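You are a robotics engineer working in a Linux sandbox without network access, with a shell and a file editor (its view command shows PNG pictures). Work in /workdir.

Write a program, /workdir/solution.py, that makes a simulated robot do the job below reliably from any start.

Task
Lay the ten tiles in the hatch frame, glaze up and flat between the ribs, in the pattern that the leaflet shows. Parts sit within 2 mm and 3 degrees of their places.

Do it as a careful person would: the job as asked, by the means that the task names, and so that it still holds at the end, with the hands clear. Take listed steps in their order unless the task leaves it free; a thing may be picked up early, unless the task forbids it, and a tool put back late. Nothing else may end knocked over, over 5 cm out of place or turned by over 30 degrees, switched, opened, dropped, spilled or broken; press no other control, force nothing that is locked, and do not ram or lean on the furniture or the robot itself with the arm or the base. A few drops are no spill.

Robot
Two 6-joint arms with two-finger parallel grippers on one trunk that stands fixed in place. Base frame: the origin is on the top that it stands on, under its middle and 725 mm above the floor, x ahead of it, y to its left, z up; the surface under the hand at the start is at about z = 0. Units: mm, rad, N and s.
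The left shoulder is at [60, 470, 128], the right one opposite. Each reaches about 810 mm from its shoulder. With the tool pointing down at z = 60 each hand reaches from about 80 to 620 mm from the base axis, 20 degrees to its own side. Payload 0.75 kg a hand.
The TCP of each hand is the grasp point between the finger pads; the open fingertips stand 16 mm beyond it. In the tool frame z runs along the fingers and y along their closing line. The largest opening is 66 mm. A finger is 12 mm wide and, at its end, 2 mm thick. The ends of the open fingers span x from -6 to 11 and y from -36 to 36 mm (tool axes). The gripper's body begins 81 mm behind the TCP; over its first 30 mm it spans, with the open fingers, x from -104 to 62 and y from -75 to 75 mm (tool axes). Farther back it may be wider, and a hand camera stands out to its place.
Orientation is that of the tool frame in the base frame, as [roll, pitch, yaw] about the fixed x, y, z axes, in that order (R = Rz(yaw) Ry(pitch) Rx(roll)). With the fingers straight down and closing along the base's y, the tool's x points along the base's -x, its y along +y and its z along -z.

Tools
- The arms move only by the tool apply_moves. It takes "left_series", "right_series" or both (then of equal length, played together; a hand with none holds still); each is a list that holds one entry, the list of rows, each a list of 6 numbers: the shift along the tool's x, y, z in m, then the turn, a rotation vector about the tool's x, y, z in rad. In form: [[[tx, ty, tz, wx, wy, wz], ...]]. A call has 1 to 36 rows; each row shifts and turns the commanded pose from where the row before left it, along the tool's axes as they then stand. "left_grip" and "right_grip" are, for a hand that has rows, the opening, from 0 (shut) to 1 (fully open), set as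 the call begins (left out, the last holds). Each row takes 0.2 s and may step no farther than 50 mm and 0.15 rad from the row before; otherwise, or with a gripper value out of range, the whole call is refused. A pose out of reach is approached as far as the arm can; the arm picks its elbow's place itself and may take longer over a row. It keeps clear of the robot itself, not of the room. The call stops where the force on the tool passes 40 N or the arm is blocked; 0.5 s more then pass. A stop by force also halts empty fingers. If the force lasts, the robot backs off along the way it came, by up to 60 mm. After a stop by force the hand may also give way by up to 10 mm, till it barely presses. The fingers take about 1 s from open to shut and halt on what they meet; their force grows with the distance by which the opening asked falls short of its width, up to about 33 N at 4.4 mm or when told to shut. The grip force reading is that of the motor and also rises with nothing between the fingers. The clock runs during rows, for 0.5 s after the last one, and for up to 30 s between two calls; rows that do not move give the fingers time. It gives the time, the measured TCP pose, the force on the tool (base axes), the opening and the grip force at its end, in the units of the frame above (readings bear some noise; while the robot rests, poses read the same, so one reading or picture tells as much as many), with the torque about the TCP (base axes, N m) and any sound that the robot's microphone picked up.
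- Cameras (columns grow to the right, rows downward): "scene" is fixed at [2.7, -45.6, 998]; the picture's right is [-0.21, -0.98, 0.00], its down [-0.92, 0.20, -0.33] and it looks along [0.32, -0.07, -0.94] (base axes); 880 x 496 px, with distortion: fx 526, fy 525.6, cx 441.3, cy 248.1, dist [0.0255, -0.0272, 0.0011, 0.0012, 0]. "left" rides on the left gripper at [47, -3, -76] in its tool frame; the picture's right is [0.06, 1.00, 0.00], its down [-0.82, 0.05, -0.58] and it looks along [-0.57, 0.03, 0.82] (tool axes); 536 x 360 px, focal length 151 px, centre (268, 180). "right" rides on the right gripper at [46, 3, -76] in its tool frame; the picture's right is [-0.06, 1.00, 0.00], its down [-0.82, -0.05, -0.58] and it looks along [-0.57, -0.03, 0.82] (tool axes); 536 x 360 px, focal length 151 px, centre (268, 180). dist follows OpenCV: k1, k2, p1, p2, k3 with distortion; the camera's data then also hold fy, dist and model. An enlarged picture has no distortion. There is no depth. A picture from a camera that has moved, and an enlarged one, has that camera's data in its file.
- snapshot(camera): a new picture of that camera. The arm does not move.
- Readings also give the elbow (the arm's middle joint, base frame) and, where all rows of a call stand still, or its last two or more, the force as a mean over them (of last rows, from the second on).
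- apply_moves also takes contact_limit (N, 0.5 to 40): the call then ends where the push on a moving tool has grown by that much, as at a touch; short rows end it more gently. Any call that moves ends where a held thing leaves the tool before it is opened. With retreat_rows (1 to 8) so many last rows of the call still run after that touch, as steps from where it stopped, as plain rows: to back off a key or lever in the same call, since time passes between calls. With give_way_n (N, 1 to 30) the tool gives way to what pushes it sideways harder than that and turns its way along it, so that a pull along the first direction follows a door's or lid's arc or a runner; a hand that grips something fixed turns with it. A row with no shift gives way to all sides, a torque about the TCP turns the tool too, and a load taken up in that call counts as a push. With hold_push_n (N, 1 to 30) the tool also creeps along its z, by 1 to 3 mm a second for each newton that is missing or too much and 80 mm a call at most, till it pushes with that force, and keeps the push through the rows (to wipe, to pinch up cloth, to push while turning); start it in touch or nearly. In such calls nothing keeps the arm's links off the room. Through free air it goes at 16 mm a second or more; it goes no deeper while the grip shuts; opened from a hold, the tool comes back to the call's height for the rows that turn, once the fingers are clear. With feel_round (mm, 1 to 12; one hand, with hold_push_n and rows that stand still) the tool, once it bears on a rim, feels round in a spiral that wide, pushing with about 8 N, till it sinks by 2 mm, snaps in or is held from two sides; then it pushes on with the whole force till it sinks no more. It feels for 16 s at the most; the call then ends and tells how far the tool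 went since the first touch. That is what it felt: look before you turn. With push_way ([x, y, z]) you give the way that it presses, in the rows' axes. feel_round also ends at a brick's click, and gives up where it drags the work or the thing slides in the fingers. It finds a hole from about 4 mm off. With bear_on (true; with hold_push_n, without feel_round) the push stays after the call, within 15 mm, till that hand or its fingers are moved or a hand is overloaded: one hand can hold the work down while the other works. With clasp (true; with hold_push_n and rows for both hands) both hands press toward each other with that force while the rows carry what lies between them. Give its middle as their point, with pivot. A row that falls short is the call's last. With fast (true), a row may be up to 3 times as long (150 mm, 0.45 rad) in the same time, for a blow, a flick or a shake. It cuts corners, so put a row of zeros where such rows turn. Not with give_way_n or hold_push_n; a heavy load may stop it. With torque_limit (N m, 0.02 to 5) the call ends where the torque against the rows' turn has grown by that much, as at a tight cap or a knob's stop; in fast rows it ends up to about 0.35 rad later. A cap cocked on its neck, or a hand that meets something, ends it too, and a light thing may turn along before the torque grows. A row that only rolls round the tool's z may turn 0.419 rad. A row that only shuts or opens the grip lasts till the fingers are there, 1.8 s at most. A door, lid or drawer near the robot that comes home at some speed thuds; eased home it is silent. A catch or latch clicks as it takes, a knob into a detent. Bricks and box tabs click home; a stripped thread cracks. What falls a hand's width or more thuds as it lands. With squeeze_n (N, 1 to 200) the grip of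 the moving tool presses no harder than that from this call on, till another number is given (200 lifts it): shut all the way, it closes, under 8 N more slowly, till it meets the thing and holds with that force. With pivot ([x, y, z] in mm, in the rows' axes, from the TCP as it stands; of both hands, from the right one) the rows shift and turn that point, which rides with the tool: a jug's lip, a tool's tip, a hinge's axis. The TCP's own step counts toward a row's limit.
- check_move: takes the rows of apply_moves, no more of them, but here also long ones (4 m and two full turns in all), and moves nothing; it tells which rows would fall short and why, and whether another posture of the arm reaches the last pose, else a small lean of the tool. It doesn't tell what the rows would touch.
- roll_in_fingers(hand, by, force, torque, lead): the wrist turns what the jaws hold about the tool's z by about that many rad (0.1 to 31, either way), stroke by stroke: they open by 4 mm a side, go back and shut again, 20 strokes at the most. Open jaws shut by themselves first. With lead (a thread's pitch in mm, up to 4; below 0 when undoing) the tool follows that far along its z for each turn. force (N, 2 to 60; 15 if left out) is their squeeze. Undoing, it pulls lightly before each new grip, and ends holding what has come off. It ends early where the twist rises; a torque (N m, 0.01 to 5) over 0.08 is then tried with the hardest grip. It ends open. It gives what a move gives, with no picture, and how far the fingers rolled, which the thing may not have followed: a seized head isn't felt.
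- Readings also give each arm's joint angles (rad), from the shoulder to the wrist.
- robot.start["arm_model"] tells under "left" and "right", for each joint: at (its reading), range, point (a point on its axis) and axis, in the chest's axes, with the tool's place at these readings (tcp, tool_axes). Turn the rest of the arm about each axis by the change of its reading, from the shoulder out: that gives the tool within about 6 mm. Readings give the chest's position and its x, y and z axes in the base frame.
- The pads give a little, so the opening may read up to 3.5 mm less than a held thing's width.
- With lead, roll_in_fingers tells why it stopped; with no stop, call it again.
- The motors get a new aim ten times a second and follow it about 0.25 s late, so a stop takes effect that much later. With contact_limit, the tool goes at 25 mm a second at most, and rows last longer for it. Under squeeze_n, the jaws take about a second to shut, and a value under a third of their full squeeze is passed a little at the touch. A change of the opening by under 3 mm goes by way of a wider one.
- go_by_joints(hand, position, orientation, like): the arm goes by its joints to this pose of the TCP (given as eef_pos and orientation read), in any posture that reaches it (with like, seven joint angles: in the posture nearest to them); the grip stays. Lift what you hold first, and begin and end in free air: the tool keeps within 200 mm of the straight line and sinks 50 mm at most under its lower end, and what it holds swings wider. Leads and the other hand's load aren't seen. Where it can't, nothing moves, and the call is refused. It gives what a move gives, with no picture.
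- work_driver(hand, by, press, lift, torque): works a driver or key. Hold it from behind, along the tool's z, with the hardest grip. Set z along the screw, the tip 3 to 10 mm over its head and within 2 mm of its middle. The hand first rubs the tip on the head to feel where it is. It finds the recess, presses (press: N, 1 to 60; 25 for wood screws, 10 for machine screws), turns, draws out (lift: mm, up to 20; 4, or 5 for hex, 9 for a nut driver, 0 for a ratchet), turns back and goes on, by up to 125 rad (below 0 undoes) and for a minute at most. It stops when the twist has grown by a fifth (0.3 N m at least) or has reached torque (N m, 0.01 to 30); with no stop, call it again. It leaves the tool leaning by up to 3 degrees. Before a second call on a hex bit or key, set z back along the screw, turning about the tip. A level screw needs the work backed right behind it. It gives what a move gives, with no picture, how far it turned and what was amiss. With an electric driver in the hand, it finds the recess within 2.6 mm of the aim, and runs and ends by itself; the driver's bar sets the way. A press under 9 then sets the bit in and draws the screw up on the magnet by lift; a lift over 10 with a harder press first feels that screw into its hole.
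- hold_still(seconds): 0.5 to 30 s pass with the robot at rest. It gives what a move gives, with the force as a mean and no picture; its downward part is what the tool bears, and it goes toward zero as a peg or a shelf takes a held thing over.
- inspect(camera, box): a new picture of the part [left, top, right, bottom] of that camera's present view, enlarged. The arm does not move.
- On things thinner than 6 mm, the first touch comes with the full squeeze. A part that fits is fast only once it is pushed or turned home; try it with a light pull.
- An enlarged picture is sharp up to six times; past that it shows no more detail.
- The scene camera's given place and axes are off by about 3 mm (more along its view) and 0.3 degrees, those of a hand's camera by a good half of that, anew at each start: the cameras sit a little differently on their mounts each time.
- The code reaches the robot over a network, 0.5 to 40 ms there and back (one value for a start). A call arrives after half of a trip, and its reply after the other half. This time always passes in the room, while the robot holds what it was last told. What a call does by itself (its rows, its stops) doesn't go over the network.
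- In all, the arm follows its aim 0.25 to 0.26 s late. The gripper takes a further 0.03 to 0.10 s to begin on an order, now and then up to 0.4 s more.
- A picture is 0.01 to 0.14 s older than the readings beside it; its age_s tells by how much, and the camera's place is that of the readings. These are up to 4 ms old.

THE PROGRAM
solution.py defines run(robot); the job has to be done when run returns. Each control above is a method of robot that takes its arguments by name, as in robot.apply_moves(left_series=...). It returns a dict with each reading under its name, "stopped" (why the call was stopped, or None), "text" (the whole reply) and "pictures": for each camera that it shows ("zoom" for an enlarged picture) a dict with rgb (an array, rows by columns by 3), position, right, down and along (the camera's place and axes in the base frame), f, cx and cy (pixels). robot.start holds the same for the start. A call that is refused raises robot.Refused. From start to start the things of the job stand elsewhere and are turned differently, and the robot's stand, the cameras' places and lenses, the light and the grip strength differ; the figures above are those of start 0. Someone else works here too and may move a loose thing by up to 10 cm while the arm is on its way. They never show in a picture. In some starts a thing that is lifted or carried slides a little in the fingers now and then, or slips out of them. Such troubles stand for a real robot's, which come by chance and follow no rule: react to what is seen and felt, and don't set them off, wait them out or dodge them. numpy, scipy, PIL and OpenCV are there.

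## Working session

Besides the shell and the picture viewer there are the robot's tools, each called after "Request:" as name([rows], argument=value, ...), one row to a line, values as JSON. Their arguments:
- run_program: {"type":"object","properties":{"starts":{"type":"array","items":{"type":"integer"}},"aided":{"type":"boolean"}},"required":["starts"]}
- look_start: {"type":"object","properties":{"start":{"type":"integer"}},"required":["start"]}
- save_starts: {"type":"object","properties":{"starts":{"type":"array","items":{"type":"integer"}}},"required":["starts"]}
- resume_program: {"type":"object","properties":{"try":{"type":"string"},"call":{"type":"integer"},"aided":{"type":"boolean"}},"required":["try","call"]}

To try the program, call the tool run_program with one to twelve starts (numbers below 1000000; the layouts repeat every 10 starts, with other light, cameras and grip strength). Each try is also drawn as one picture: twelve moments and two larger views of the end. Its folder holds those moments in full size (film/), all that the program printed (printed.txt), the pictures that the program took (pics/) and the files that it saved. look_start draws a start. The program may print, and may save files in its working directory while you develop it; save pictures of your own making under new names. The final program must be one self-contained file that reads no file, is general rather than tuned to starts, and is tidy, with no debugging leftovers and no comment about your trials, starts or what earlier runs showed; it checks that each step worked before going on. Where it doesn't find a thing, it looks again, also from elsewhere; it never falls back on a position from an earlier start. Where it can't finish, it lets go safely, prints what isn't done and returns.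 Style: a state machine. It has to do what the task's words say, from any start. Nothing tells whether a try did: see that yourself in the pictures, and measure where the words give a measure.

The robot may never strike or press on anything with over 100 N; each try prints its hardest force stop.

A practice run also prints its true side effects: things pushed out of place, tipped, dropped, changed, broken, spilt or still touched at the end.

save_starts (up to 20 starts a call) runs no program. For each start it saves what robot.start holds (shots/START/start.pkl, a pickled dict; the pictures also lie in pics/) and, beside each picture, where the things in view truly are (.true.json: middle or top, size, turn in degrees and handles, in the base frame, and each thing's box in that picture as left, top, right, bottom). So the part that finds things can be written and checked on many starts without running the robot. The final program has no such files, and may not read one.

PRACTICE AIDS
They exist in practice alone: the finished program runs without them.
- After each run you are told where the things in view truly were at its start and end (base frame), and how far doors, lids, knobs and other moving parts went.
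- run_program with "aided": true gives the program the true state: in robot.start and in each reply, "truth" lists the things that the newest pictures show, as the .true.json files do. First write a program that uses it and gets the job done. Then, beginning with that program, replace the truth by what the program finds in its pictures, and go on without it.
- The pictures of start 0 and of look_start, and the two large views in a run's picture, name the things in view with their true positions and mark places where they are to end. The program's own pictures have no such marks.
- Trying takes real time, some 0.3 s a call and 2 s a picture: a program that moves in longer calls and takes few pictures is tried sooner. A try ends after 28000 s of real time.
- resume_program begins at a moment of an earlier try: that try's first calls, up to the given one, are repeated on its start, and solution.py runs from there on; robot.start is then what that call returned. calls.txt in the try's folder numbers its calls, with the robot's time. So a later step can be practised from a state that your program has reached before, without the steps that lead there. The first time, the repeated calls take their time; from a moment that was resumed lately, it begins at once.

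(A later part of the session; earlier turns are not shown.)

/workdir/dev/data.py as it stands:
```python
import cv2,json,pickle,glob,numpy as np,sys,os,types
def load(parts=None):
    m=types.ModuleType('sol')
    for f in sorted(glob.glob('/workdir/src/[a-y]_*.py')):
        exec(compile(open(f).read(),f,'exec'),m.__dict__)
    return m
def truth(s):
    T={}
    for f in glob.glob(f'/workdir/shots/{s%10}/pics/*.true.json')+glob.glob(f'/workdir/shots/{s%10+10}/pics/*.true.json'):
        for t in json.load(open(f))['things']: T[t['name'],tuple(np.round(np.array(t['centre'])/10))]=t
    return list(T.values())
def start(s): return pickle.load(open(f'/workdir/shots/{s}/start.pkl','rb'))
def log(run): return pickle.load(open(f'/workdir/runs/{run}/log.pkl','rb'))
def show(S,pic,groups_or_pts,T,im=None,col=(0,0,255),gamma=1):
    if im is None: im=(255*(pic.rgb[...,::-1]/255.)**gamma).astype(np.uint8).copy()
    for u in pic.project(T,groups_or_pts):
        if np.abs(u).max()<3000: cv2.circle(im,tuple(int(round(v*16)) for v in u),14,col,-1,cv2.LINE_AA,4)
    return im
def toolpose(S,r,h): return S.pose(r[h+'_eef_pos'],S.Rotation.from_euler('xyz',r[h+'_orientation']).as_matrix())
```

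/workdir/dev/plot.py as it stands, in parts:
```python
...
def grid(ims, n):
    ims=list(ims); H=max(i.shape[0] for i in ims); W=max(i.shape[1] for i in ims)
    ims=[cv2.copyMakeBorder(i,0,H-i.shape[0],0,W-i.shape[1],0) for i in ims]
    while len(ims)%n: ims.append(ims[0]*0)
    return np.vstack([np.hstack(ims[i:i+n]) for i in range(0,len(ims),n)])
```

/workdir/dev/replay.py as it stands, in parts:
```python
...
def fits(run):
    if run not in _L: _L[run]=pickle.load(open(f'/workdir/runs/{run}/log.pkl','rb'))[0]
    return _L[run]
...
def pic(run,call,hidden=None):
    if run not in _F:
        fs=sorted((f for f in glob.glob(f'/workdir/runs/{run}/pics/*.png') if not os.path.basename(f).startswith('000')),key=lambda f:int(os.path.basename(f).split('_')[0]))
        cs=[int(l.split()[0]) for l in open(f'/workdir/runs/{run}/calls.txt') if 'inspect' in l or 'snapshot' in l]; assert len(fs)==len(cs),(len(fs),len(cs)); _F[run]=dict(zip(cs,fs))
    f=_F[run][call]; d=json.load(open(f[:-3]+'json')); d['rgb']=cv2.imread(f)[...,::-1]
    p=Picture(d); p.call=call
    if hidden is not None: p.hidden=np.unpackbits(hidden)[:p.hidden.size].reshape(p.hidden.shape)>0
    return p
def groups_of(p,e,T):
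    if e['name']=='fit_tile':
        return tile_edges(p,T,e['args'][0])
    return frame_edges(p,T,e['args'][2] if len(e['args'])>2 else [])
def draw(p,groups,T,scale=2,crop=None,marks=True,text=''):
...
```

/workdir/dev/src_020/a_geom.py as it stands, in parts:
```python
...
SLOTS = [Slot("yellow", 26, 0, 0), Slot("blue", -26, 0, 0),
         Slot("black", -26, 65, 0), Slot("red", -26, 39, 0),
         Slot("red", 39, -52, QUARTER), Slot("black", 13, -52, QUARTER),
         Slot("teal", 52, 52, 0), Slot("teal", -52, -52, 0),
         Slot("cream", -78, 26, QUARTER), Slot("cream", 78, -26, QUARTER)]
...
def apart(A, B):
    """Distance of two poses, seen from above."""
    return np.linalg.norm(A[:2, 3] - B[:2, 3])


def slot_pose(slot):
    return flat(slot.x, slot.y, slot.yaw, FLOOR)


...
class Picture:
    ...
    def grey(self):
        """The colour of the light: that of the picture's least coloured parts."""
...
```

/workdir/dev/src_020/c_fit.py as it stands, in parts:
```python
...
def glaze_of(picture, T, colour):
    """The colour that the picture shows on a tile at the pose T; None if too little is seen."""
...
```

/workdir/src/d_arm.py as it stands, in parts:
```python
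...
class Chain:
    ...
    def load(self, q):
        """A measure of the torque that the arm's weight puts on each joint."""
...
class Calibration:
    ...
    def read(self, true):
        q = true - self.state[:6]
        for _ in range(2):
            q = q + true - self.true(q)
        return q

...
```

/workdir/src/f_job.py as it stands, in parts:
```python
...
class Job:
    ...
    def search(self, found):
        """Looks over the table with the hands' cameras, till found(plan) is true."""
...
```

```bash
cd /workdir; cat src/c_fit.py
```

```text
# ---------------------------------------------------------------- fitting outlines to pictures

# Points on a thing's edges, 1 mm apart, the edges' ways, their outward sides, weights and a detector.
Edges = namedtuple("Edges", "points ways sides weights detect")
# The pose in the camera's axes, its covariance, and how many points were seen and agree.
Fit = namedtuple("Fit", "pose spread seen agree")
STRIDE = 0.5  # px between the samples across an edge
PITCH = 6.0  # px between the places where an edge is crossed
SCATTER = 1.0  # px; more than one point's noise, since neighbouring points share their errors
UP = np.array([0.0, 0.0, 1.0])


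def spread_of(shift, height, tilt, yaw):
    return np.diag(np.array([shift, shift, height, tilt, tilt, yaw], float) ** 2)


def sound(fit, share, least):
    return fit.agree >= max(least, share * fit.seen)


def merit(fit):
    return fit.agree - 0.6 * fit.seen


def surprise(T, expected, spread):
    """The squared distance of a pose from the one expected, in units of its covariance."""
    error = twist_of(inverse(expected) @ T)
    return error @ np.linalg.solve(spread, error)


def slope_of(profiles):
    return gaussian_filter1d(profiles, 1.5, axis=1, order=1, truncate=3) / STRIDE


def light_of(rgb):
    return (rgb / 255) ** 2.2


def either_side(signal, scales):
    """The means of a signal over some 2 mm inside and outside of each sample."""
    inside, outside = np.zeros_like(signal), np.zeros_like(signal)
    for k, scale in enumerate(scales):
        near, far = (int(round(v)) for v in np.array([0.4, 2.2]) * max(scale, 1.5) / STRIDE)
        window = np.r_[np.zeros(far + near + 1), np.ones(far - near) / (far - near)]
        inside[k], outside[k] = (np.convolve(np.nan_to_num(signal[k]), w, "same") for w in (window, window[::-1]))
    return inside, outside


# A detector takes the colours across an edge and the px per mm. It gives a response that peaks
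# at the edge, and a gate from 0 to 1 for how well the surroundings suit that edge.

def brightening(profiles, _):
    return slope_of(np.log(profiles.mean(2) + 30)) / 0.07, 1.0


def shade_end(profiles, _):
    """The end of a dark wall. What is lighter than the ground before it counts as that ground."""
    log = np.log(profiles.mean(2) + 30)
    ground = np.nan_to_num(np.fmax.reduce(log[:, :log.shape[1] // 3], 1, keepdims=True), nan=9)
    return slope_of(np.minimum(log, ground + 0.08)) / 0.04, 1.0


def band_end(profiles, scales):
    """The end of a light band; thin lines don't count."""
    log = np.log(profiles.mean(2) + 30)
    bands = [grey_opening(np.nan_to_num(row), int(2.6 * scale / STRIDE) + 1) for row, scale in zip(log, scales)]
    return -slope_of(bands + 0 * log) / 0.07, 1.0


def light_line(profiles, scales):
    log = np.log(profiles.mean(2) + 30)
    widths = np.maximum(1.1, 0.6 * scales) / STRIDE
    return np.array([-gaussian_filter1d(row, width, order=2, truncate=3) * width ** 2 / 0.02
                     for row, width in zip(log, widths)]), 1.0


def black_end(profiles, scales):
    light = light_of(profiles).mean(2) + 0.006
    inside, outside = either_side(light, scales)
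    gate = np.clip((outside / (inside + 1e-6) - 1.1) / 0.5, 0, 1)
    return slope_of(light) / np.nan_to_num(light).mean(1, keepdims=True).clip(0.01) / 0.08, gate


def face_end(profiles, _):
    """The end of a smooth face, be it darker or, where it mirrors a lamp, lighter than what follows."""
    change = np.sqrt((slope_of(np.log(profiles + 25)) ** 2).mean(2))
    known = np.nan_to_num(change, nan=1)
    grain = 3 * np.percentile(known[:, :known.shape[1] // 2], 30) + 0.015
    before = np.roll(maximum_filter1d(known, 17, axis=1), 15, axis=1)
    return change / grain, np.clip(2 - before / grain, 0, 1)


def tint_end(glaze, grey):
    """A detector for the end of a glaze's tint, which neither shadows nor reflections change much."""
    def tint_of(rgb):
        light = light_of(rgb) / grey
        return light - light.mean(-1, keepdims=True)

    strength = np.linalg.norm(tint_of(glaze)) + 1e-4
    hue = tint_of(glaze) / strength

    def detect(profiles, scales):
        tint = tint_of(profiles) / strength
        off_hue = np.abs(tint @ np.cross(hue, np.ones(3) / np.sqrt(3)))
        signal = np.maximum(0, tint @ hue - np.maximum(0, 1.5 * off_hue - 0.2))
        inside, outside = either_side(signal, scales)
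        return -slope_of(signal) / 0.06, np.clip(((inside - outside) / (inside + 0.05) - 0.25) / 0.35, 0, 1)
    return detect


def thinned(picture, T, edges):
    """The edge points that are in the picture, evenly spaced there."""
    at = picture.project(T, edges.points)
    run = np.cumsum(np.linalg.norm(picture.project(T, edges.points + edges.ways) - at, axis=1))
    keep = (np.diff(run // PITCH, prepend=0) > 0) & (edges.weights > 0)
    keep &= ((at > 0) & (at < picture.hidden.shape[::-1])).all(1)
    return Edges(*(part[keep] for part in edges[:4]), edges.detect)


def cross_edges(picture, T, edges, reach):
    """Looks across each edge point. Gives the pixel shift per twist, and the candidates:
    for each its point's number, its offset in px and its strength."""
    at = picture.project(T, edges.points)
    tangent = picture.project(T, edges.points + edges.ways) - at
    tangent /= np.linalg.norm(tangent, axis=1)[:, None]
    normal = np.c_[-tangent[:, 1], tangent[:, 0]]
    scales = ((picture.project(T, edges.points + edges.sides) - at) * normal).sum(1)
    normal *= np.where(scales < 0, -1, 1)[:, None]
    steps = np.arange(-reach - 14, reach + 14.1, STRIDE)
    pixels = (at[:, None, None] + steps[:, None, None] * normal[:, None, None]
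              + np.linspace(-0.6, 0.6, 7)[:, None] * PITCH * tangent[:, None, None])
    profiles = picture.sample(pixels.reshape(len(at), -1, 2)).reshape(len(at), -1, 7, 3).mean(2)
    response, gate = edges.detect(profiles, np.clip(np.abs(scales), 0.3, 5))
    strength = np.nan_to_num(np.maximum(response, 0) / (1 + np.abs(response)) * gate)
    a, b, c = response[:, :-2], response[:, 1:-1], response[:, 2:]
    i, k = np.nonzero((b > a) & (b >= c) & (strength[:, 1:-1] > 0.15) & (np.abs(steps[1:-1]) <= reach))
    offsets = steps[k + 1] + STRIDE * 0.5 * (a - c)[i, k] / (a - 2 * b + c)[i, k]
    X = carry(T, edges.points)
    pull = np.c_[normal, -(normal * X[:, :2]).sum(1) / X[:, 2]] * picture.f[0] / X[:, 2:] @ T[:3, :3]
    seen = np.isfinite(response[:, len(steps) // 2])
    return np.c_[pull, np.cross(edges.points, pull)], i, offsets, strength[i, k + 1], seen


def fit_outline(picture, start, spread, edges_at, reaches):
    """The pose near `start` (covariance `spread`) at which the most edge points agree with the
    picture. edges_at(T) lists the edges to be seen at the pose T."""
    root, T, rng = np.linalg.cholesky(spread), start, np.random.default_rng(0)
    for reach in reaches:
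        rows, offsets, strengths, worths, owners, seen = [], [], [], [], [], 0
        for edges in edges_at(T):
            edges = thinned(picture, T, edges)
            if len(edges.points):
                J, i, offset, strength, visible = cross_edges(picture, T, edges, reach)
                rows.append(J[i] @ root)
                offsets.append(offset)
                strengths.append(strength)
                worths.append(edges.weights[i])
                owners.append(i + 10000 * len(rows))
                seen += edges.weights[visible].sum()
        if sum(map(len, rows)) < 6:
            return Fit(start, spread, seen, 0)
        A, d, w, worths, owners = map(np.concatenate, (rows, offsets, strengths, worths, owners))
        prior = np.linalg.solve(root, twist_of(inverse(T) @ start))
        d, w = d - A @ prior, w * worths

        def score(X, width):
            return np.exp(-0.5 * ((X @ A.T - d) / width) ** 2) @ w - 0.5 * (X ** 2).sum(1)

        picks = rng.choice(len(d), (1500 if reach > 4 else 50, 7), p=w ** 2 / (w ** 2).sum())
        B = A[picks].transpose(0, 2, 1)
        X = np.linalg.solve(B @ A[picks] + 0.25 * np.eye(6), B @ d[picks][..., None])[..., 0]
        X = np.vstack([-prior, X[np.argsort(-score(X, 1.2))[:25]]])
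        for width in (1.5, 1.2, 1.0, 0.8, 0.8, 0.8):
            trust = w * np.exp(-0.5 * ((X @ A.T - d) / width) ** 2) / SCATTER ** 2
            H = (A.T * trust[:, None]) @ A + np.eye(6)
            X = np.linalg.solve(H, ((trust * d) @ A)[..., None])[..., 0]
        best = score(X, 0.8).argmax()
        T = T @ twist(root @ (X[best] + prior))
    close = np.abs(A @ X[best] - d) < 1.2
    agree = sum(dict(zip(owners[close], worths[close])).values())
    return Fit(T, root @ np.linalg.inv(H[best]) @ root.T, seen, agree)


def box_points(colour, margin=0.0):
    half = np.array(SIZES[colour]) / 2 + margin
    return np.vstack([corners(half), corners(half, THICK)])


def cover(picture, tiles, margin):
    """A mask of what some tiles hide, given as (colour, pose in the camera's axes)."""
    mask = np.zeros(picture.hidden.shape, np.uint8)
    for colour, T in tiles:
        pixels = picture.project(T, box_points(colour, margin))
        cv2.fillConvexPoly(mask, cv2.convexHull(np.round(pixels).astype(np.int32)), 1)
    return mask > 0


def glaze_of(picture, T, colour):
    """The colour that the picture shows on a tile at the pose T; None if too little is seen."""
    half = np.array(SIZES[colour]) / 2 - 2.5
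    x, y = np.meshgrid(np.linspace(-half[0], half[0], 24), np.linspace(-half[1], half[1], 14))
    rgb = picture.sample(picture.project(T, np.dstack([x, y, 0 * x + THICK]))).reshape(-1, 3)
    rgb = rgb[np.isfinite(rgb[:, 0])]
    return np.median(rgb, 0) if len(rgb) > 25 else None


def edges_of(segments, eye, inset):
    """Points on level edges, their ways, outward sides, and the slant at which `eye` sees them:
    above zero it looks over the edge from inside."""
    points, ways = along(segments, 1.0, inset)
    sides = np.cross(ways, UP)
    return points, ways, sides, ((points - eye) * sides).sum(1) / (eye[2] - points[:, 2])


def tile_edges(picture, T, colour, near=0.15):
    """A tile's rounded top edge, and the white border of a square one. The sides that face the
    camera are less sharp, and have the weight `near`."""
    glaze, eye, half = glaze_of(picture, T, colour), inverse(T)[:3, 3], np.array(SIZES[colour]) / 2
    if glaze is None:
        return []
    points, ways, sides, slant = edges_of(outline(half, THICK), eye, 2.5)
    inward = 0.08 + ROUNDING * (1 + slant - np.hypot(1, slant)) * np.where(slant > 0, 1, 0.5)
    far = slant > -0.06

    def group(inward, weights, detect):
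        return Edges(points - inward[:, None] * sides, ways, sides, weights, detect)

    if colour == "black":
        inside, outside = picture.sample(picture.project(T, [points - 3 * sides, points + 2 * sides])).mean(2)
        dark = far & ~(inside > outside)
        return [group(inward + 0.07, 0.6 * dark, black_end),
                group(np.where(dark, inward + 0.27, ROUNDING - 0.1), np.where(far, 1 - 0.6 * dark, 2 * near), face_end)]
    groups = [group(inward, np.where(far, 1, near), tint_end(glaze, picture.grey()))]
    if colour in ("blue", "yellow"):
        points, ways, sides, _ = edges_of(outline(half - BORDER, THICK), eye, 2.5)
        groups.append(Edges(points, ways, sides, np.ones(len(points)), light_line))
    return groups


def fit_tile(picture, colour, start, spread, reaches=(14, 4, 3)):
    return fit_outline(picture, start, spread, lambda T: tile_edges(picture, T, colour), reaches)


def frame_edges(picture, T, laid):
    """Ribs, rim and the tiles `laid`, given as (colour, pose in the frame)."""
    eye = inverse(T)[:3, 3]
    covered = cover(picture, [(colour, T @ place) for colour, place in laid], 1.0)

    def clear(points, ways, sides, weights, detect):
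        u = np.clip(np.round(picture.project(T, points)).astype(int), 0, np.array(covered.shape[::-1]) - 1)
        return Edges(points, ways, sides, weights * ~covered[u[:, 1], u[:, 0]], detect)

    points, ways, sides, slant = edges_of([((*a, CREST), (*b, CREST)) for a, b in RIBS], eye, 0)
    between_crossings = np.abs((points * ways).sum(1) % 26 - 13) < 10
    groups = [clear(points, ways, sides, 1.0 * between_crossings, light_line)]
    points, ways, sides, slant = edges_of(outline(INNER, WALL), eye, 4)
    groups.append(clear(points, ways, sides, np.clip(slant / 0.2, 0, 1), shade_end))
    points, ways, sides, slant = edges_of(outline(OUTER, RIM), eye, 4)
    groups.append(clear(points, ways, sides, np.full(len(points), 0.3), band_end))
    for colour, place in laid:
        R = place[:3, :3].T
        groups += [Edges(carry(place, e.points), e.ways @ R, e.sides @ R, 0.3 * e.weights, e.detect)
                   for e in tile_edges(picture, T @ place, colour, near=0)]
    return groups


def fit_frame(picture, start, spread, laid=(), reaches=(14, 5, 3)):
    return fit_outline(picture, start, spread, lambda T: frame_edges(picture, T, laid), reaches)


def sweep_frame(picture, start, spread, seed):
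    """Searches widely for the pose at which the frame's lines run along edges of the picture."""
    field = edge_field(np.log(picture.rgb + 10), picture.hidden, 1.0)
    points, ways = along(frame_lines(), 9)
    rng, mean = np.random.default_rng(seed), np.zeros(6)
    for blur, count in zip((14, 11, 8, 6, 5, 4, 3, 2, 1.5), (5000, *[1200] * 8)):
        draws = rng.multivariate_normal(mean, spread, count)
        R = (start[:3, :3] @ turn(draws[:, 3:])).transpose(0, 2, 1)
        X, E = points @ R + carry(start, draws[:, :3])[:, None], ways @ R
        u = X[..., :2] / np.maximum(X[..., 2:], 1.0)
        t = E[..., :2] - u * E[..., 2:]
        g = cv2.remap(cv2.GaussianBlur(field, (0, 0), blur),
                      (u * picture.f + picture.centre).astype(np.float32), None, cv2.INTER_LINEAR)
        scores = -((g[..., 0] * (t[..., 0] ** 2 - t[..., 1] ** 2) + g[..., 1] * 2 * t[..., 0] * t[..., 1])
                   / (t ** 2).sum(-1)).sum(1)
        best = draws[np.argsort(-scores)[:40]]
        mean = best[:6].mean(0)
        spread = 1.2 * (best - mean).T @ (best - mean) / len(best)
    return start @ twist(mean)


# ---------------------------------------------------------------- the fingers in the picture

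# A hand's axes: origin between the fingertips, x to the camera's side, y along the closing line,
# z up the fingers.
HAND = pose((2.3, 0, 16), np.diag([1.0, -1.0, -1.0]))  # in the tool's axes


def finger_line(gap, side):
    """A finger's outline in the hand's axes: knuckle, back, tip, inner edge and root."""
    points = np.array([[21, 55, 60], [21, 20, 57], [13, 20, 40], [5, 1.8, 0], [5, 0, 0],
                       [-5, 0, 0], [-23.5, 5.5, 50], [-60, 0, 80], [-60, 300, 80], [5, 300, 70]])
    return (points + [0, gap / 2, 0]) * [1, side, 1]


def hide_fingers(picture, mount, gap):
    mask = np.zeros(picture.hidden.shape, np.uint8)
    for side in (-1, 1):
        pixels = picture.project(inverse(mount), finger_line(gap, side))
        cv2.fillPoly(mask, [np.round(pixels).astype(np.int32)], 1)
    picture.hidden = cv2.dilate(mask, np.ones((5, 5))) > 0


def fit_fingers(picture, mount, gap):
    """The hand's pose in the camera's axes, from the outline of its fingertips."""
    groups = []
    for side in (-1, 1):
        back, outer, a, b, inner = finger_line(gap, side)[2:7]
        for segment, weight in (((outer + 0.4 * (back - outer), outer), 0.5), ((a, b), 1),
                                ((b, b + 0.5 * (inner - b)), 0.5)):
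            points, ways = along([segment], 1.0, inset=1.5)
            sides = side * np.cross(ways, points - mount[:3, 3])
            sides /= np.linalg.norm(sides, axis=1)[:, None]
            groups.append(Edges(points, ways, sides, np.full(len(points), weight), brightening))
    return fit_outline(picture, inverse(mount), spread_of(3, 3, 0.003, 0.003), lambda T: groups, (45, 8, 3))
```

```bash
cd /workdir/dev; cat > t_empty.py <<'E'
from replay import *
r='024_start2310'
ims=[]
for run,call in [(r,345),(r,350),(r,357),(r,359),(r,392),('024_start127',395),('024_start127',397)]:
    es=[e for e in fits(run) if e['call']==call and e['name']=='fit_tile']
    if not es: print('none',run,call); continue
    e=max(es,key=lambda e:e['fit'][3]); p=pic(run,call,e['hidden']); T=e['fit'][0]
    ims.append(draw(p,groups_of(p,e,T),T,1,None,True,f"{run[-7:]} {call} {e['state']} {e['fit'][3]:.0f}/{e['fit'][2]:.0f}"))
print([i.shape for i in ims])
cv2.imwrite('/workdir/v/a.png',grid(ims,2))
E
python3 t_empty.py; awk '$1>=380 && $1<=402' ../runs/024_start127/log.txt | grep -v drive | cut -c1-160
cd /workdir; python3 - <<'E'
import glob,re,numpy as np
Z=[]
for f in sorted(glob.glob('runs/0[12]*/log.txt')):
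    L=open(f).read().split('\n'); slot=''
    for i,l in enumerate(L):
        m=re.search(r"APPROACH Slot\(colour='(\w+)'",l)
        if m: slot=m[1]
        m=re.search(r'rubbed: hand-target \[(.*?)\] force \[(.*?)\]',l)
        if m: Z.append((f[5:-8],int(l.split()[0]),slot,*map(float,m[1].split()),float(m[2].split(',')[2])))
z=np.array([x[5] for x in Z]); print(len(z),np.percentile(z,[0,1,5,25,50,75,95,100]))
for x in sorted(Z,key=lambda x:x[5])[:25]: print(x)
E
```

```text
none 024_start127 395
none 024_start127 397
[(360, 536, 3), (360, 536, 3), (360, 536, 3), (360, 536, 3), (360, 536, 3)]
 380   654      settle [ 1.1 -0.8 -0.8  0.1 -0.4  0.1] -> [-1.1 -0.3 -1.2  0.2  0.1  0.1]
 381   654     tile 17/24 moved [-0.  -0.3  0.1  0.1 -0.  -0. ]
 381   654     tile 17/24 moved [-0.  -0.4 -0.   0.5 -0.  -0.1]
 381   654     frame 105/108 moved [ 0.   0.2  0.1  0.   0.  -0.1]
 381   654    offset 1.00 8.2 8.4 [-1.  -0.2  8.3  0.2  0.1  0. ]
 385   659      settle [-1.  -0.3 -1.1  0.2  0.1 -0. ] -> [-0.4 -0.2 -0.9 -0.  -0.5  0.3]
 386   659     tile 19/24 moved [-0.  -0.3  0.   0.1 -0.  -0. ]
 386   659     tile 18/24 moved [-0.  -0.4 -0.1  0.7 -0.  -0.1]
 386   659     frame 104/107 moved [-0.1 -0.3  0.   0.1 -0.   0. ]
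 386   659    offset 0.68 7.9 8.4 [-0.6 -0.1  8.1 -0.1 -0.6 -0.3]
 387   660 CHECK 
 390   664     frame 152/167 moved [ 0.6  0.8 -0.5 -0.4  0.3  0. ]
 390   664     tile 22/31 moved [-0.9  0.2  0.6  0.4  1.5 -0.8]
 392   666     frame 183/184 moved [-1.2 -0.7  0.8  0.2  0.1 -0.1]
 392   666     tile 34/40 moved [-0.1 -0.5  0.7 -0.5 -0.3  0. ]
 392   666    verdict 2 1.0 0.5 1.7
 392   666    TRUE black tilt 0 z [8.0, 18.0] at [0.7 0.1] rubs 0 -> rub_in NO
 392   666 RUB_IN 
 394   670      settle [ 0.7  1.3 -0.4  0.2 -0.2  0.1] -> [ 0.7  1.3 -0.4  0.2 -0.2  0.1]
 395   675       rubbed: hand-target [-0.6 -0.6  3.2] force [0.9, -0.6, 14.5]
 396   676 CHECK 
 399   679     frame 136/165 moved [ 1.3  0.6 -0.6 -0.1 -0.  -0. ]
 399   679     tile 19/31 moved [-0.9 -0.2  0.8  0.3  1.1 -0.2]
 401   682     frame 190/195 moved [-1.2 -0.3  0.5  0.2 -0.   0. ]
 401   682     tile 33/42 moved [-0.1 -0.3  0.4 -0.6 -0.3 -0.1]
 401   682    verdict 2 1.0 0.6 1.5
 402   682    TRUE black tilt 0 z [8.0, 18.0] at [0.7 0.1] rubs 1 -> choose SEATED
 402   682 CHOOSE 
 402   682 APPROACH Slot(colour='teal', x=52, y=52, yaw=0) right <teal> [ 294.5 -266.3    0. ] r=311 direct=False width 49 grip [  0.   0.   5.   0.   0. 180.] 
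246 [-3.7  -2.82  0.1   2.5   3.1   4.4   5.5  12.5 ]
('010_start14', 419, 'black', 0.3, 2.3, -3.7, 2.2)
('024_start2310', 353, 'black', 1.0, -0.5, -3.7, 2.6)
('024_start2310', 386, 'black', 0.2, -0.2, -3.0, 1.4)
('011_start26', 194, 'black', -3.2, 0.6, -2.6, 6.3)
('024_start2310', 364, 'black', 0.3, -0.3, -2.5, 1.1)
('024_start128', 331, 'black', 2.3, -3.1, -2.4, 4.1)
('024_start2310', 375, 'black', 1.2, 2.4, -1.8, 2.0)
('014_start53', 330, 'black', -1.6, -2.3, -1.6, 7.6)
('010_start16', 291, 'black', 2.6, -0.2, -1.0, 11.2)
('010_start16', 308, 'black', 2.3, -0.9, -0.9, 10.9)
('011_start21', 416, 'black', 1.3, -1.4, -0.9, 12.2)
('010_start16', 299, 'black', 4.5, 0.6, -0.4, 11.4)
('019_start79', 234, 'black', 1.1, 0.1, -0.0, 13.4)
('019_start73', 451, 'cream', -0.4, -1.6, 0.4, 16.2)
('010_start11', 360, 'black', -1.0, -2.1, 1.0, 8.8)
('024_start128', 638, 'cream', 0.4, -0.1, 1.0, 13.4)
('010_start10', 266, 'black', 1.0, 0.1, 1.3, 13.6)
('024_start128', 619, 'cream', -1.1, -2.8, 1.4, 11.7)
('010_start10', 275, 'black', -1.5, -0.1, 1.6, 11.3)
('014_start44', 225, 'black', -1.4, 0.7, 1.6, 11.4)
('019_start75', 341, 'teal', -1.1, 0.0, 1.6, 10.5)
('019_start76', 217, 'black', -1.3, 0.5, 1.7, 3.2)
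('024_start125', 1029, 'cream', -0.1, 0.8, 1.7, 9.1)
('024_start128', 629, 'cream', -1.5, -1.6, 1.7, 7.0)
('010_start11', 390, 'black', -1.1, -2.9, 1.8, 12.8)
```

View /workdir/v/a.png

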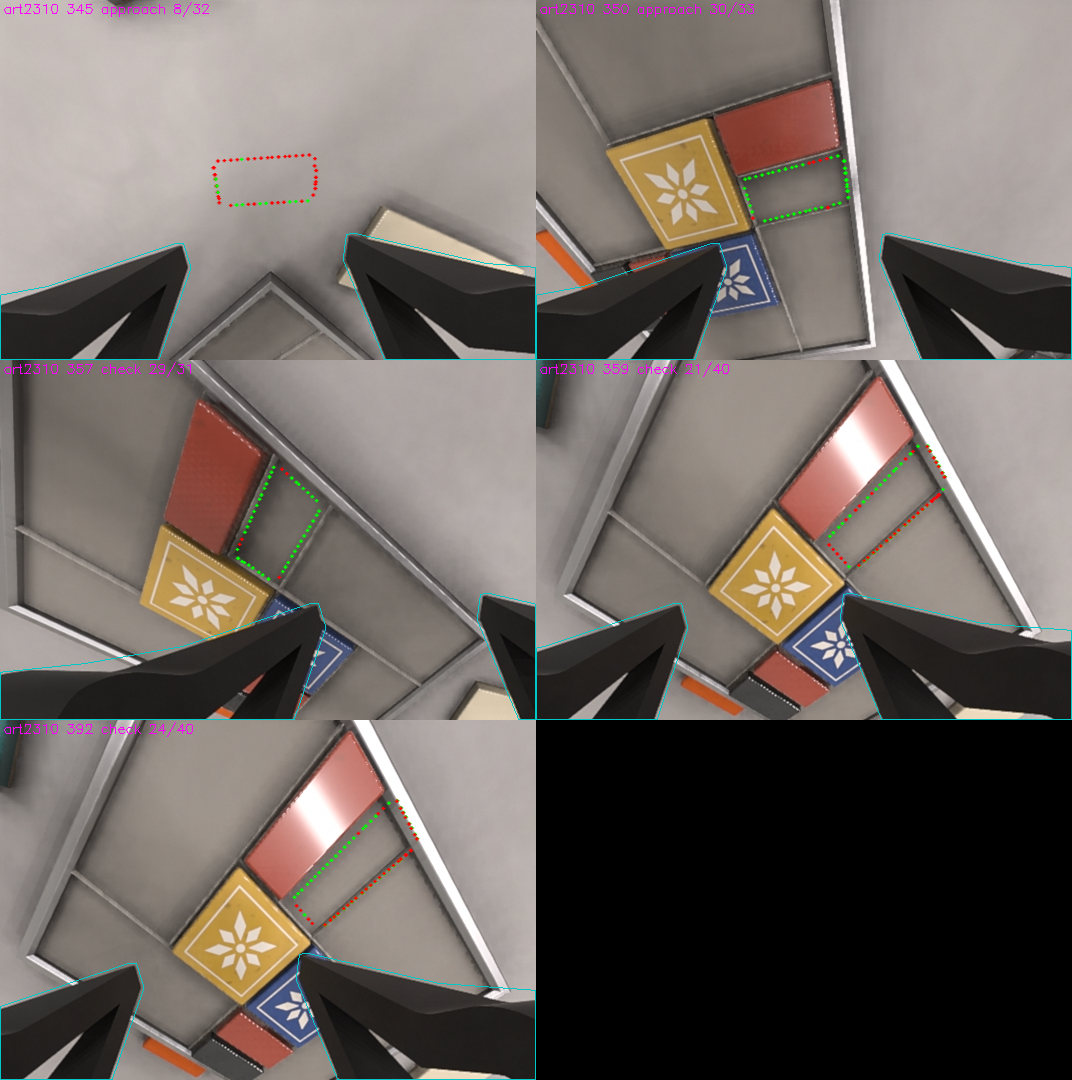

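```bash
cd /workdir; sed -n 60,180p src/a_geom.py; cat dev/data.py; ls runs | tr '\n' ' '
```

```text
    T = np.eye(4)
    T[:3, :3], T[:3, 3] = rotation, position
    return T


def flat(x, y, yaw, z=0.0):
    return pose((x, y, z), turn((0, 0, yaw)))


def raised(T, height):
    return pose((0, 0, height)) @ T


def inverse(T):
    return pose(-T[:3, :3].T @ T[:3, 3], T[:3, :3].T)


def twist(x):
    return pose(x[:3], turn(x[3:]))


def twist_of(T):
    return np.r_[T[:3, 3], turn_of(T[:3, :3])]


def adjoint(T):
    """Turns a twist in a thing's axes into one in those of a part that it carries at T."""
    R = T[:3, :3].T
    return np.block([[R, R @ np.cross(np.eye(3), T[:3, 3]).T], [0 * R, R]])


def carry(T, points):
    return np.asarray(points, float) @ T[:3, :3].T + T[:3, 3]


def yaw_of(T):
    return np.arctan2(T[1, 0], T[0, 0])


def wrapped(angle):
    return (angle + np.pi) % (2 * np.pi) - np.pi


def level(T, z=0.0):
    return flat(*T[:2, 3], yaw_of(T), z)


def apart(A, B):
    """Distance of two poses, seen from above."""
    return np.linalg.norm(A[:2, 3] - B[:2, 3])


def slot_pose(slot):
    return flat(slot.x, slot.y, slot.yaw, FLOOR)


def corners(half, z=0.0):
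    return np.array([[a * half[0], b * half[1], z] for a, b in ((-1, -1), (1, -1), (1, 1), (-1, 1))])


def outline(half, z=0.0):
    points = corners(half, z)
    return list(zip(points, np.roll(points, -1, 0)))


def along(segments, step, inset=0.0):
    """Evenly spaced points on line segments, with the segments' directions."""
    points, ways = [], []
    for a, b in segments:
        a, b = np.array(a, float), np.array(b, float)
        way = (b - a) / np.linalg.norm(b - a)
        a, b = a + inset * way, b - inset * way
        count = max(1, round(np.linalg.norm(b - a) / step))
        points += [a + (b - a) * (k + 0.5) / count for k in range(count)]
        ways += [way] * count
    return np.array(points), np.array(ways)


# ---------------------------------------------------------------- pictures

class Picture:
    """A picture with its lens. `hidden` marks the pixels that the fingers cover."""

    def __init__(self, data):
        self.rgb = np.asarray(data["rgb"], np.float32)
        self.f = np.array([data["f"], data.get("fy", data["f"])])
        self.centre = np.array([data["cx"], data["cy"]]) - 0.5
        self.dist = data.get("dist")
        u, _, vt = np.linalg.svd(np.array([data["right"], data["down"], data["along"]]).T)
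        self.place = pose(data["position"], u @ vt)
        self.hidden = np.zeros(self.rgb.shape[:2], bool)

    def grey(self):
        """The colour of the light: that of the picture's least coloured parts."""
        light = (self.rgb[::5, ::5].reshape(-1, 3) / 255) ** 2.2
        light = light[(light.min(1) > 0.04) & (light.max(1) < 0.9)]
        shares, grey = light / light.mean(1, keepdims=True), np.ones(3)
        for limit in (0.3, 0.15, 0.08):
            near = shares[np.abs(shares - grey).max(1) < limit]
            grey = np.median(near, 0) if len(near) else grey
        return grey

    def project(self, T, points):
        """Pixels of the points of a thing whose pose in the camera's axes is T."""
        X = carry(T, points)
        u = np.clip(X[..., :2] / np.maximum(X[..., 2:], 1.0), -8, 8)
        if self.dist is not None:
            k1, k2, p1, p2, k3 = self.dist
            x, y = u[..., 0], u[..., 1]
            r2 = x * x + y * y
            held = np.minimum(r2, 1.5)
            gain = 1 + held * (k1 + held * (k2 + held * k3))
            u = np.stack([x * gain + 2 * p1 * x * y + p2 * (r2 + 2 * x * x),
                          y * gain + 2 * p2 * x * y + p1 * (r2 + 2 * y * y)], -1)
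        return u * self.f + self.centre

    def sample(self, pixels):
        """Colours at a 2-d array of pixels; NaN where nothing is seen."""
        image = np.where(self.hidden[..., None], np.float32(np.nan), self.rgb)
        return cv2.remap(image, pixels.astype(np.float32), None, cv2.INTER_LINEAR,
                         borderMode=cv2.BORDER_CONSTANT, borderValue=(np.nan,) * 3)
import cv2,json,pickle,glob,numpy as np,sys,os,types
def load(parts=None):
    m=types.ModuleType('sol')
    for f in sorted(glob.glob('/workdir/src/[a-y]_*.py')):
        exec(compile(open(f).read(),f,'exec'),m.__dict__)
    return m
def truth(s):
    T={}
    for f in glob.glob(f'/workdir/shots/{s%10}/pics/*.true.json')+glob.glob(f'/workdir/shots/{s%10+10}/pics/*.true.json'):
        for t in json.load(open(f))['things']: T[t['name'],tuple(np.round(np.array(t['centre'])/10))]=t
    return list(T.values())
def start(s): return pickle.load(open(f'/workdir/shots/{s}/start.pkl','rb'))
def log(run): return pickle.load(open(f'/workdir/runs/{run}/log.pkl','rb'))
def show(S,pic,groups_or_pts,T,im=None,col=(0,0,255),gamma=1):
    if im is None: im=(255*(pic.rgb[...,::-1]/255.)**gamma).astype(np.uint8).copy()
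    for u in pic.project(T,groups_or_pts):
        if np.abs(u).max()<3000: cv2.circle(im,tuple(int(round(v*16)) for v in u),14,col,-1,cv2.LINE_AA,4)
    return im
def toolpose(S,r,h): return S.pose(r[h+'_eef_pos'],S.Rotation.from_euler('xyz',r[h+'_orientation']).as_matrix())
002_start8 003_start0 004_start7 005_start7 006_start7 007_start12 007_start23 007_start36 007_start4 008_start12 008_start23 008_start4 009_start2 009_start7 010_start10 010_start11 010_start14 010_start16 011_start21 011_start25 011_start26 011_start29 011_start33 011_start38 012_start25 013_start25 014_start25 014_start38 014_start40 014_start42 014_start44 014_start47 014_start53 014_start55 015_start47 015_start53 016_start61 016_start62 016_start64 016_start66 017_start61 017_start62 017_start68 018_start61 018_start62 018_start68 019_start70 019_start71 019_start72 019_start73 019_start74 019_start75 019_start76 019_start77 019_start78 019_start79 019_start80 019_start83 020_start100 020_start101 020_start102 020_start103 020_start104 020_start105 020_start106 020_start107 020_start108 020_start109 020_start112 020_start115 021_start13584 021_start2310 021_start26415 021_start300463 021_start38826 021_start4571 021_start50117 021_start640786 021_start7732 021_start77348 021_start9043 021_start91259 022_start2310 023_start125 023_start127 023_start128 023_start2310 024_start125 024_start127 024_start128 024_start2310 
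```

```bash
cd /workdir/dev; cat > t_empty2.py <<'E'
from replay import *
from multiprocessing import Pool
def shade(p,T):
    g=glaze_of(p,T,'black')
    if g is None: return None
    b=p.rgb[~p.hidden].mean(1)
    return g.mean(),np.median(b),np.percentile(b,70),np.log((g[0]+2)/(g[2]+2))-np.log(p.grey()[0]/p.grey()[2])/2.2
def one(run):
    out=[]
    try: F=fits(run)
    except Exception: return out
    calls=sorted({e['call'] for e in F if e['state']=='check'})
    for c in calls:
        fr=[e for e in F if e['call']==c and e['name']=='fit_frame']; ti=[e for e in F if e['call']==c and e['name']=='fit_tile']
        if not fr or not ti: continue
        e=ti[-1]; s=e['slot']; f=fr[-1]
        try: p=pic(run,c,e['hidden'])
        except Exception: return out
        laid=[t for t in f['args'][2]]
        if s in(2,5):
            r=shade(p,f['fit'][0]@slot_pose(SLOTS[s]))
            if r: out.append((run,c,s,1,*r))
        elif s<5:
            for k in(2,5):
                if any(apart(t[1],slot_pose(SLOTS[k]))<10 for t in laid): continue
                r=shade(p,f['fit'][0]@slot_pose(SLOTS[k]))
                if r: out.append((run,c,k,0,*r))
    return out
runs=sorted(os.path.basename(d) for d in glob.glob('/workdir/runs/0[12]*') if os.path.basename(d)[:3] in('019','020','021','024'))
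with Pool(4) as P: R=sum(P.map(one,runs),[])
pickle.dump(R,open('/tmp/empty.pkl','wb'))
E
time python3 t_empty2.py; python3 - <<'E'
import pickle,numpy as np
R=pickle.load(open('/tmp/empty.pkl','rb')); np.set_printoptions(precision=2,suppress=True,linewidth=200)
for name,fn in(('vs median',lambda r:r[4]/r[5]),('vs p70',lambda r:r[4]/r[6]),('tint',lambda r:r[7])):
  for real in(1,0):
    x=[fn(r) for r in R if r[3]==real]; print(name,real,len(x),np.percentile(x,[0,1,5,25,50,75,95,99,100]))
  # pairs
  for real in(1,0):
    P=[];Q=[r for r in R if r[3]==real]
    for a in Q:
        for b in Q:
            if a[0]==b[0] and a[2]==b[2] and 0<b[1]-a[1]<=3: P.append((min(fn(a),fn(b)),a[0],a[1]))
    P.sort(); print('  pair min',real,len(P),np.percentile([p[0] for p in P],[0,1,5,25,50,75,95,99,100]),[(round(p[0],2),p[1][4:],p[2]) for p in (P[-8:] if real else P[:8])])
E
```

```text
vs median 1 242 [0.33 0.33 0.34 0.4  0.52 0.8  0.92 0.98 1.29]
vs median 0 178 [0.35 0.39 0.71 0.84 0.87 0.99 1.06 1.11 1.35]
  pair min 1 121 [0.33 0.33 0.34 0.36 0.4  0.42 0.51 0.75 1.24] [(np.float32(0.5), 'start74', 122), (np.float32(0.51), 'start74', 302), (np.float32(0.73), 'start2310', 878), (np.float32(0.74), 'start2310', 390), (np.float32(0.74), 'start2310', 368), (np.float32(0.75), 'start2310', 357), (np.float32(0.75), 'start2310', 379), (np.float32(1.24), 'start79', 418)]
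  pair min 0 83 [0.35 0.36 0.73 0.82 0.85 0.96 1.   1.03 1.11] [(np.float32(0.35), 'start79', 489), (np.float32(0.36), 'start79', 525), (np.float32(0.39), 'start80', 440), (np.float32(0.42), 'start75', 495), (np.float32(0.73), 'start125', 1010), (np.float32(0.74), 'start125', 1017), (np.float32(0.75), 'start74', 197), (np.float32(0.76), 'start72', 93)]
vs p70 1 242 [0.27 0.28 0.29 0.34 0.43 0.72 0.84 0.89 1.11]
vs p70 0 178 [0.29 0.33 0.56 0.76 0.8  0.92 0.96 0.98 1.07]
  pair min 1 121 [0.27 0.27 0.28 0.31 0.34 0.37 0.44 0.64 1.04] [(np.float32(0.44), 'start74', 302), (np.float32(0.44), 'start74', 122), (np.float32(0.57), 'start2310', 878), (np.float32(0.63), 'start2310', 390), (np.float32(0.63), 'start2310', 368), (np.float32(0.64), 'start2310', 379), (np.float32(0.64), 'start2310', 357), (np.float32(1.04), 'start79', 418)]
  pair min 0 83 [0.29 0.31 0.58 0.74 0.77 0.86 0.95 0.96 0.96] [(np.float32(0.29), 'start79', 525), (np.float32(0.32), 'start79', 489), (np.float32(0.34), 'start80', 440), (np.float32(0.36), 'start75', 495), (np.float32(0.57), 'start125', 1017), (np.float32(0.6), 'start125', 1010), (np.float32(0.63), 'start74', 197), (np.float32(0.64), 'start125', 1040)]
tint 1 242 [-0.17 -0.13 -0.06 -0.05 -0.03 -0.02  0.01  0.06  0.14]
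tint 0 178 [-0.04 -0.03 -0.01  0.    0.01  0.01  0.04  0.07  0.15]
  pair min 1 121 [-0.17 -0.17 -0.07 -0.05 -0.04 -0.03 -0.01  0.04  0.12] [(np.float32(-0.01), 'start75', 518), (np.float32(-0.01), 'start73', 455), (np.float32(0.01), 'start2310', 379), (np.float32(0.01), 'start2310', 390), (np.float32(0.01), 'start2310', 368), (np.float32(0.01), 'start2310', 357), (np.float32(0.04), 'start2310', 878), (np.float32(0.12), 'start79', 418)]
  pair min 0 83 [-0.04 -0.03 -0.01 -0.    0.    0.01  0.03  0.06  0.11] [(np.float32(-0.04), 'start79', 525), (np.float32(-0.03), 'start79', 489), (np.float32(-0.02), 'start80', 440), (np.float32(-0.01), 'start75', 495), (np.float32(-0.01), 'start70', 97), (np.float32(-0.01), 'start78', 71), (np.float32(-0.01), 'start128', 65), (np.float32(-0.01), 'start125', 76)]
real	0m10.525s
user	0m17.384s
sys	0m0.748s
```

```bash
cd /workdir/dev; python3 story.py 019_start79 | grep -i "black\|review" | cut -c1-400; python3 - <<'E'
from replay import *
ims=[]
for run,call in [('019_start79',418),('019_start79',420),('019_start74',122),('019_start74',124),('019_start79',489),('019_start80',440)]:
    es=[e for e in fits(run) if e['call']==call and e['name']=='fit_tile']
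    if not es: print('none',run,call); continue
    e=es[-1]; p=pic(run,call,e['hidden']); T=e['fit'][0]
    ims.append(draw(p,groups_of(p,e,T),T,1,None,True,f"{run[-7:]} {call} {e['state']} {e['fit'][3]:.0f}/{e['fit'][2]:.0f}"))
cv2.imwrite('/workdir/v/a.png',grid(ims,2))
E
```

```text
104 193s black(-26,65): Ar23 g c lay(2) [1.0/0.5]
189 331s black(13,-52): Al49 g down Ar49 g c lay(4) [1.9/5.3?] rub [0.7/1.8]
492 894s black(-26,65): Ar49(3) rub [0.4/1.1]
528 964s black(13,-52): Ar49(3) rub [0.4/1.8]
650 1164s review@650 yelr [0.5/-0.0] blur [0.6/-0.1] blar [0.7/1.1] redr [0.2/0.2] redr [0.2/0.5] blar [1.2/2.2] tear [0.9/0.1] tear [0.4/0.1] crer [0.2/0.2] crer [0.7/0.2]
710 1246s review@710
```

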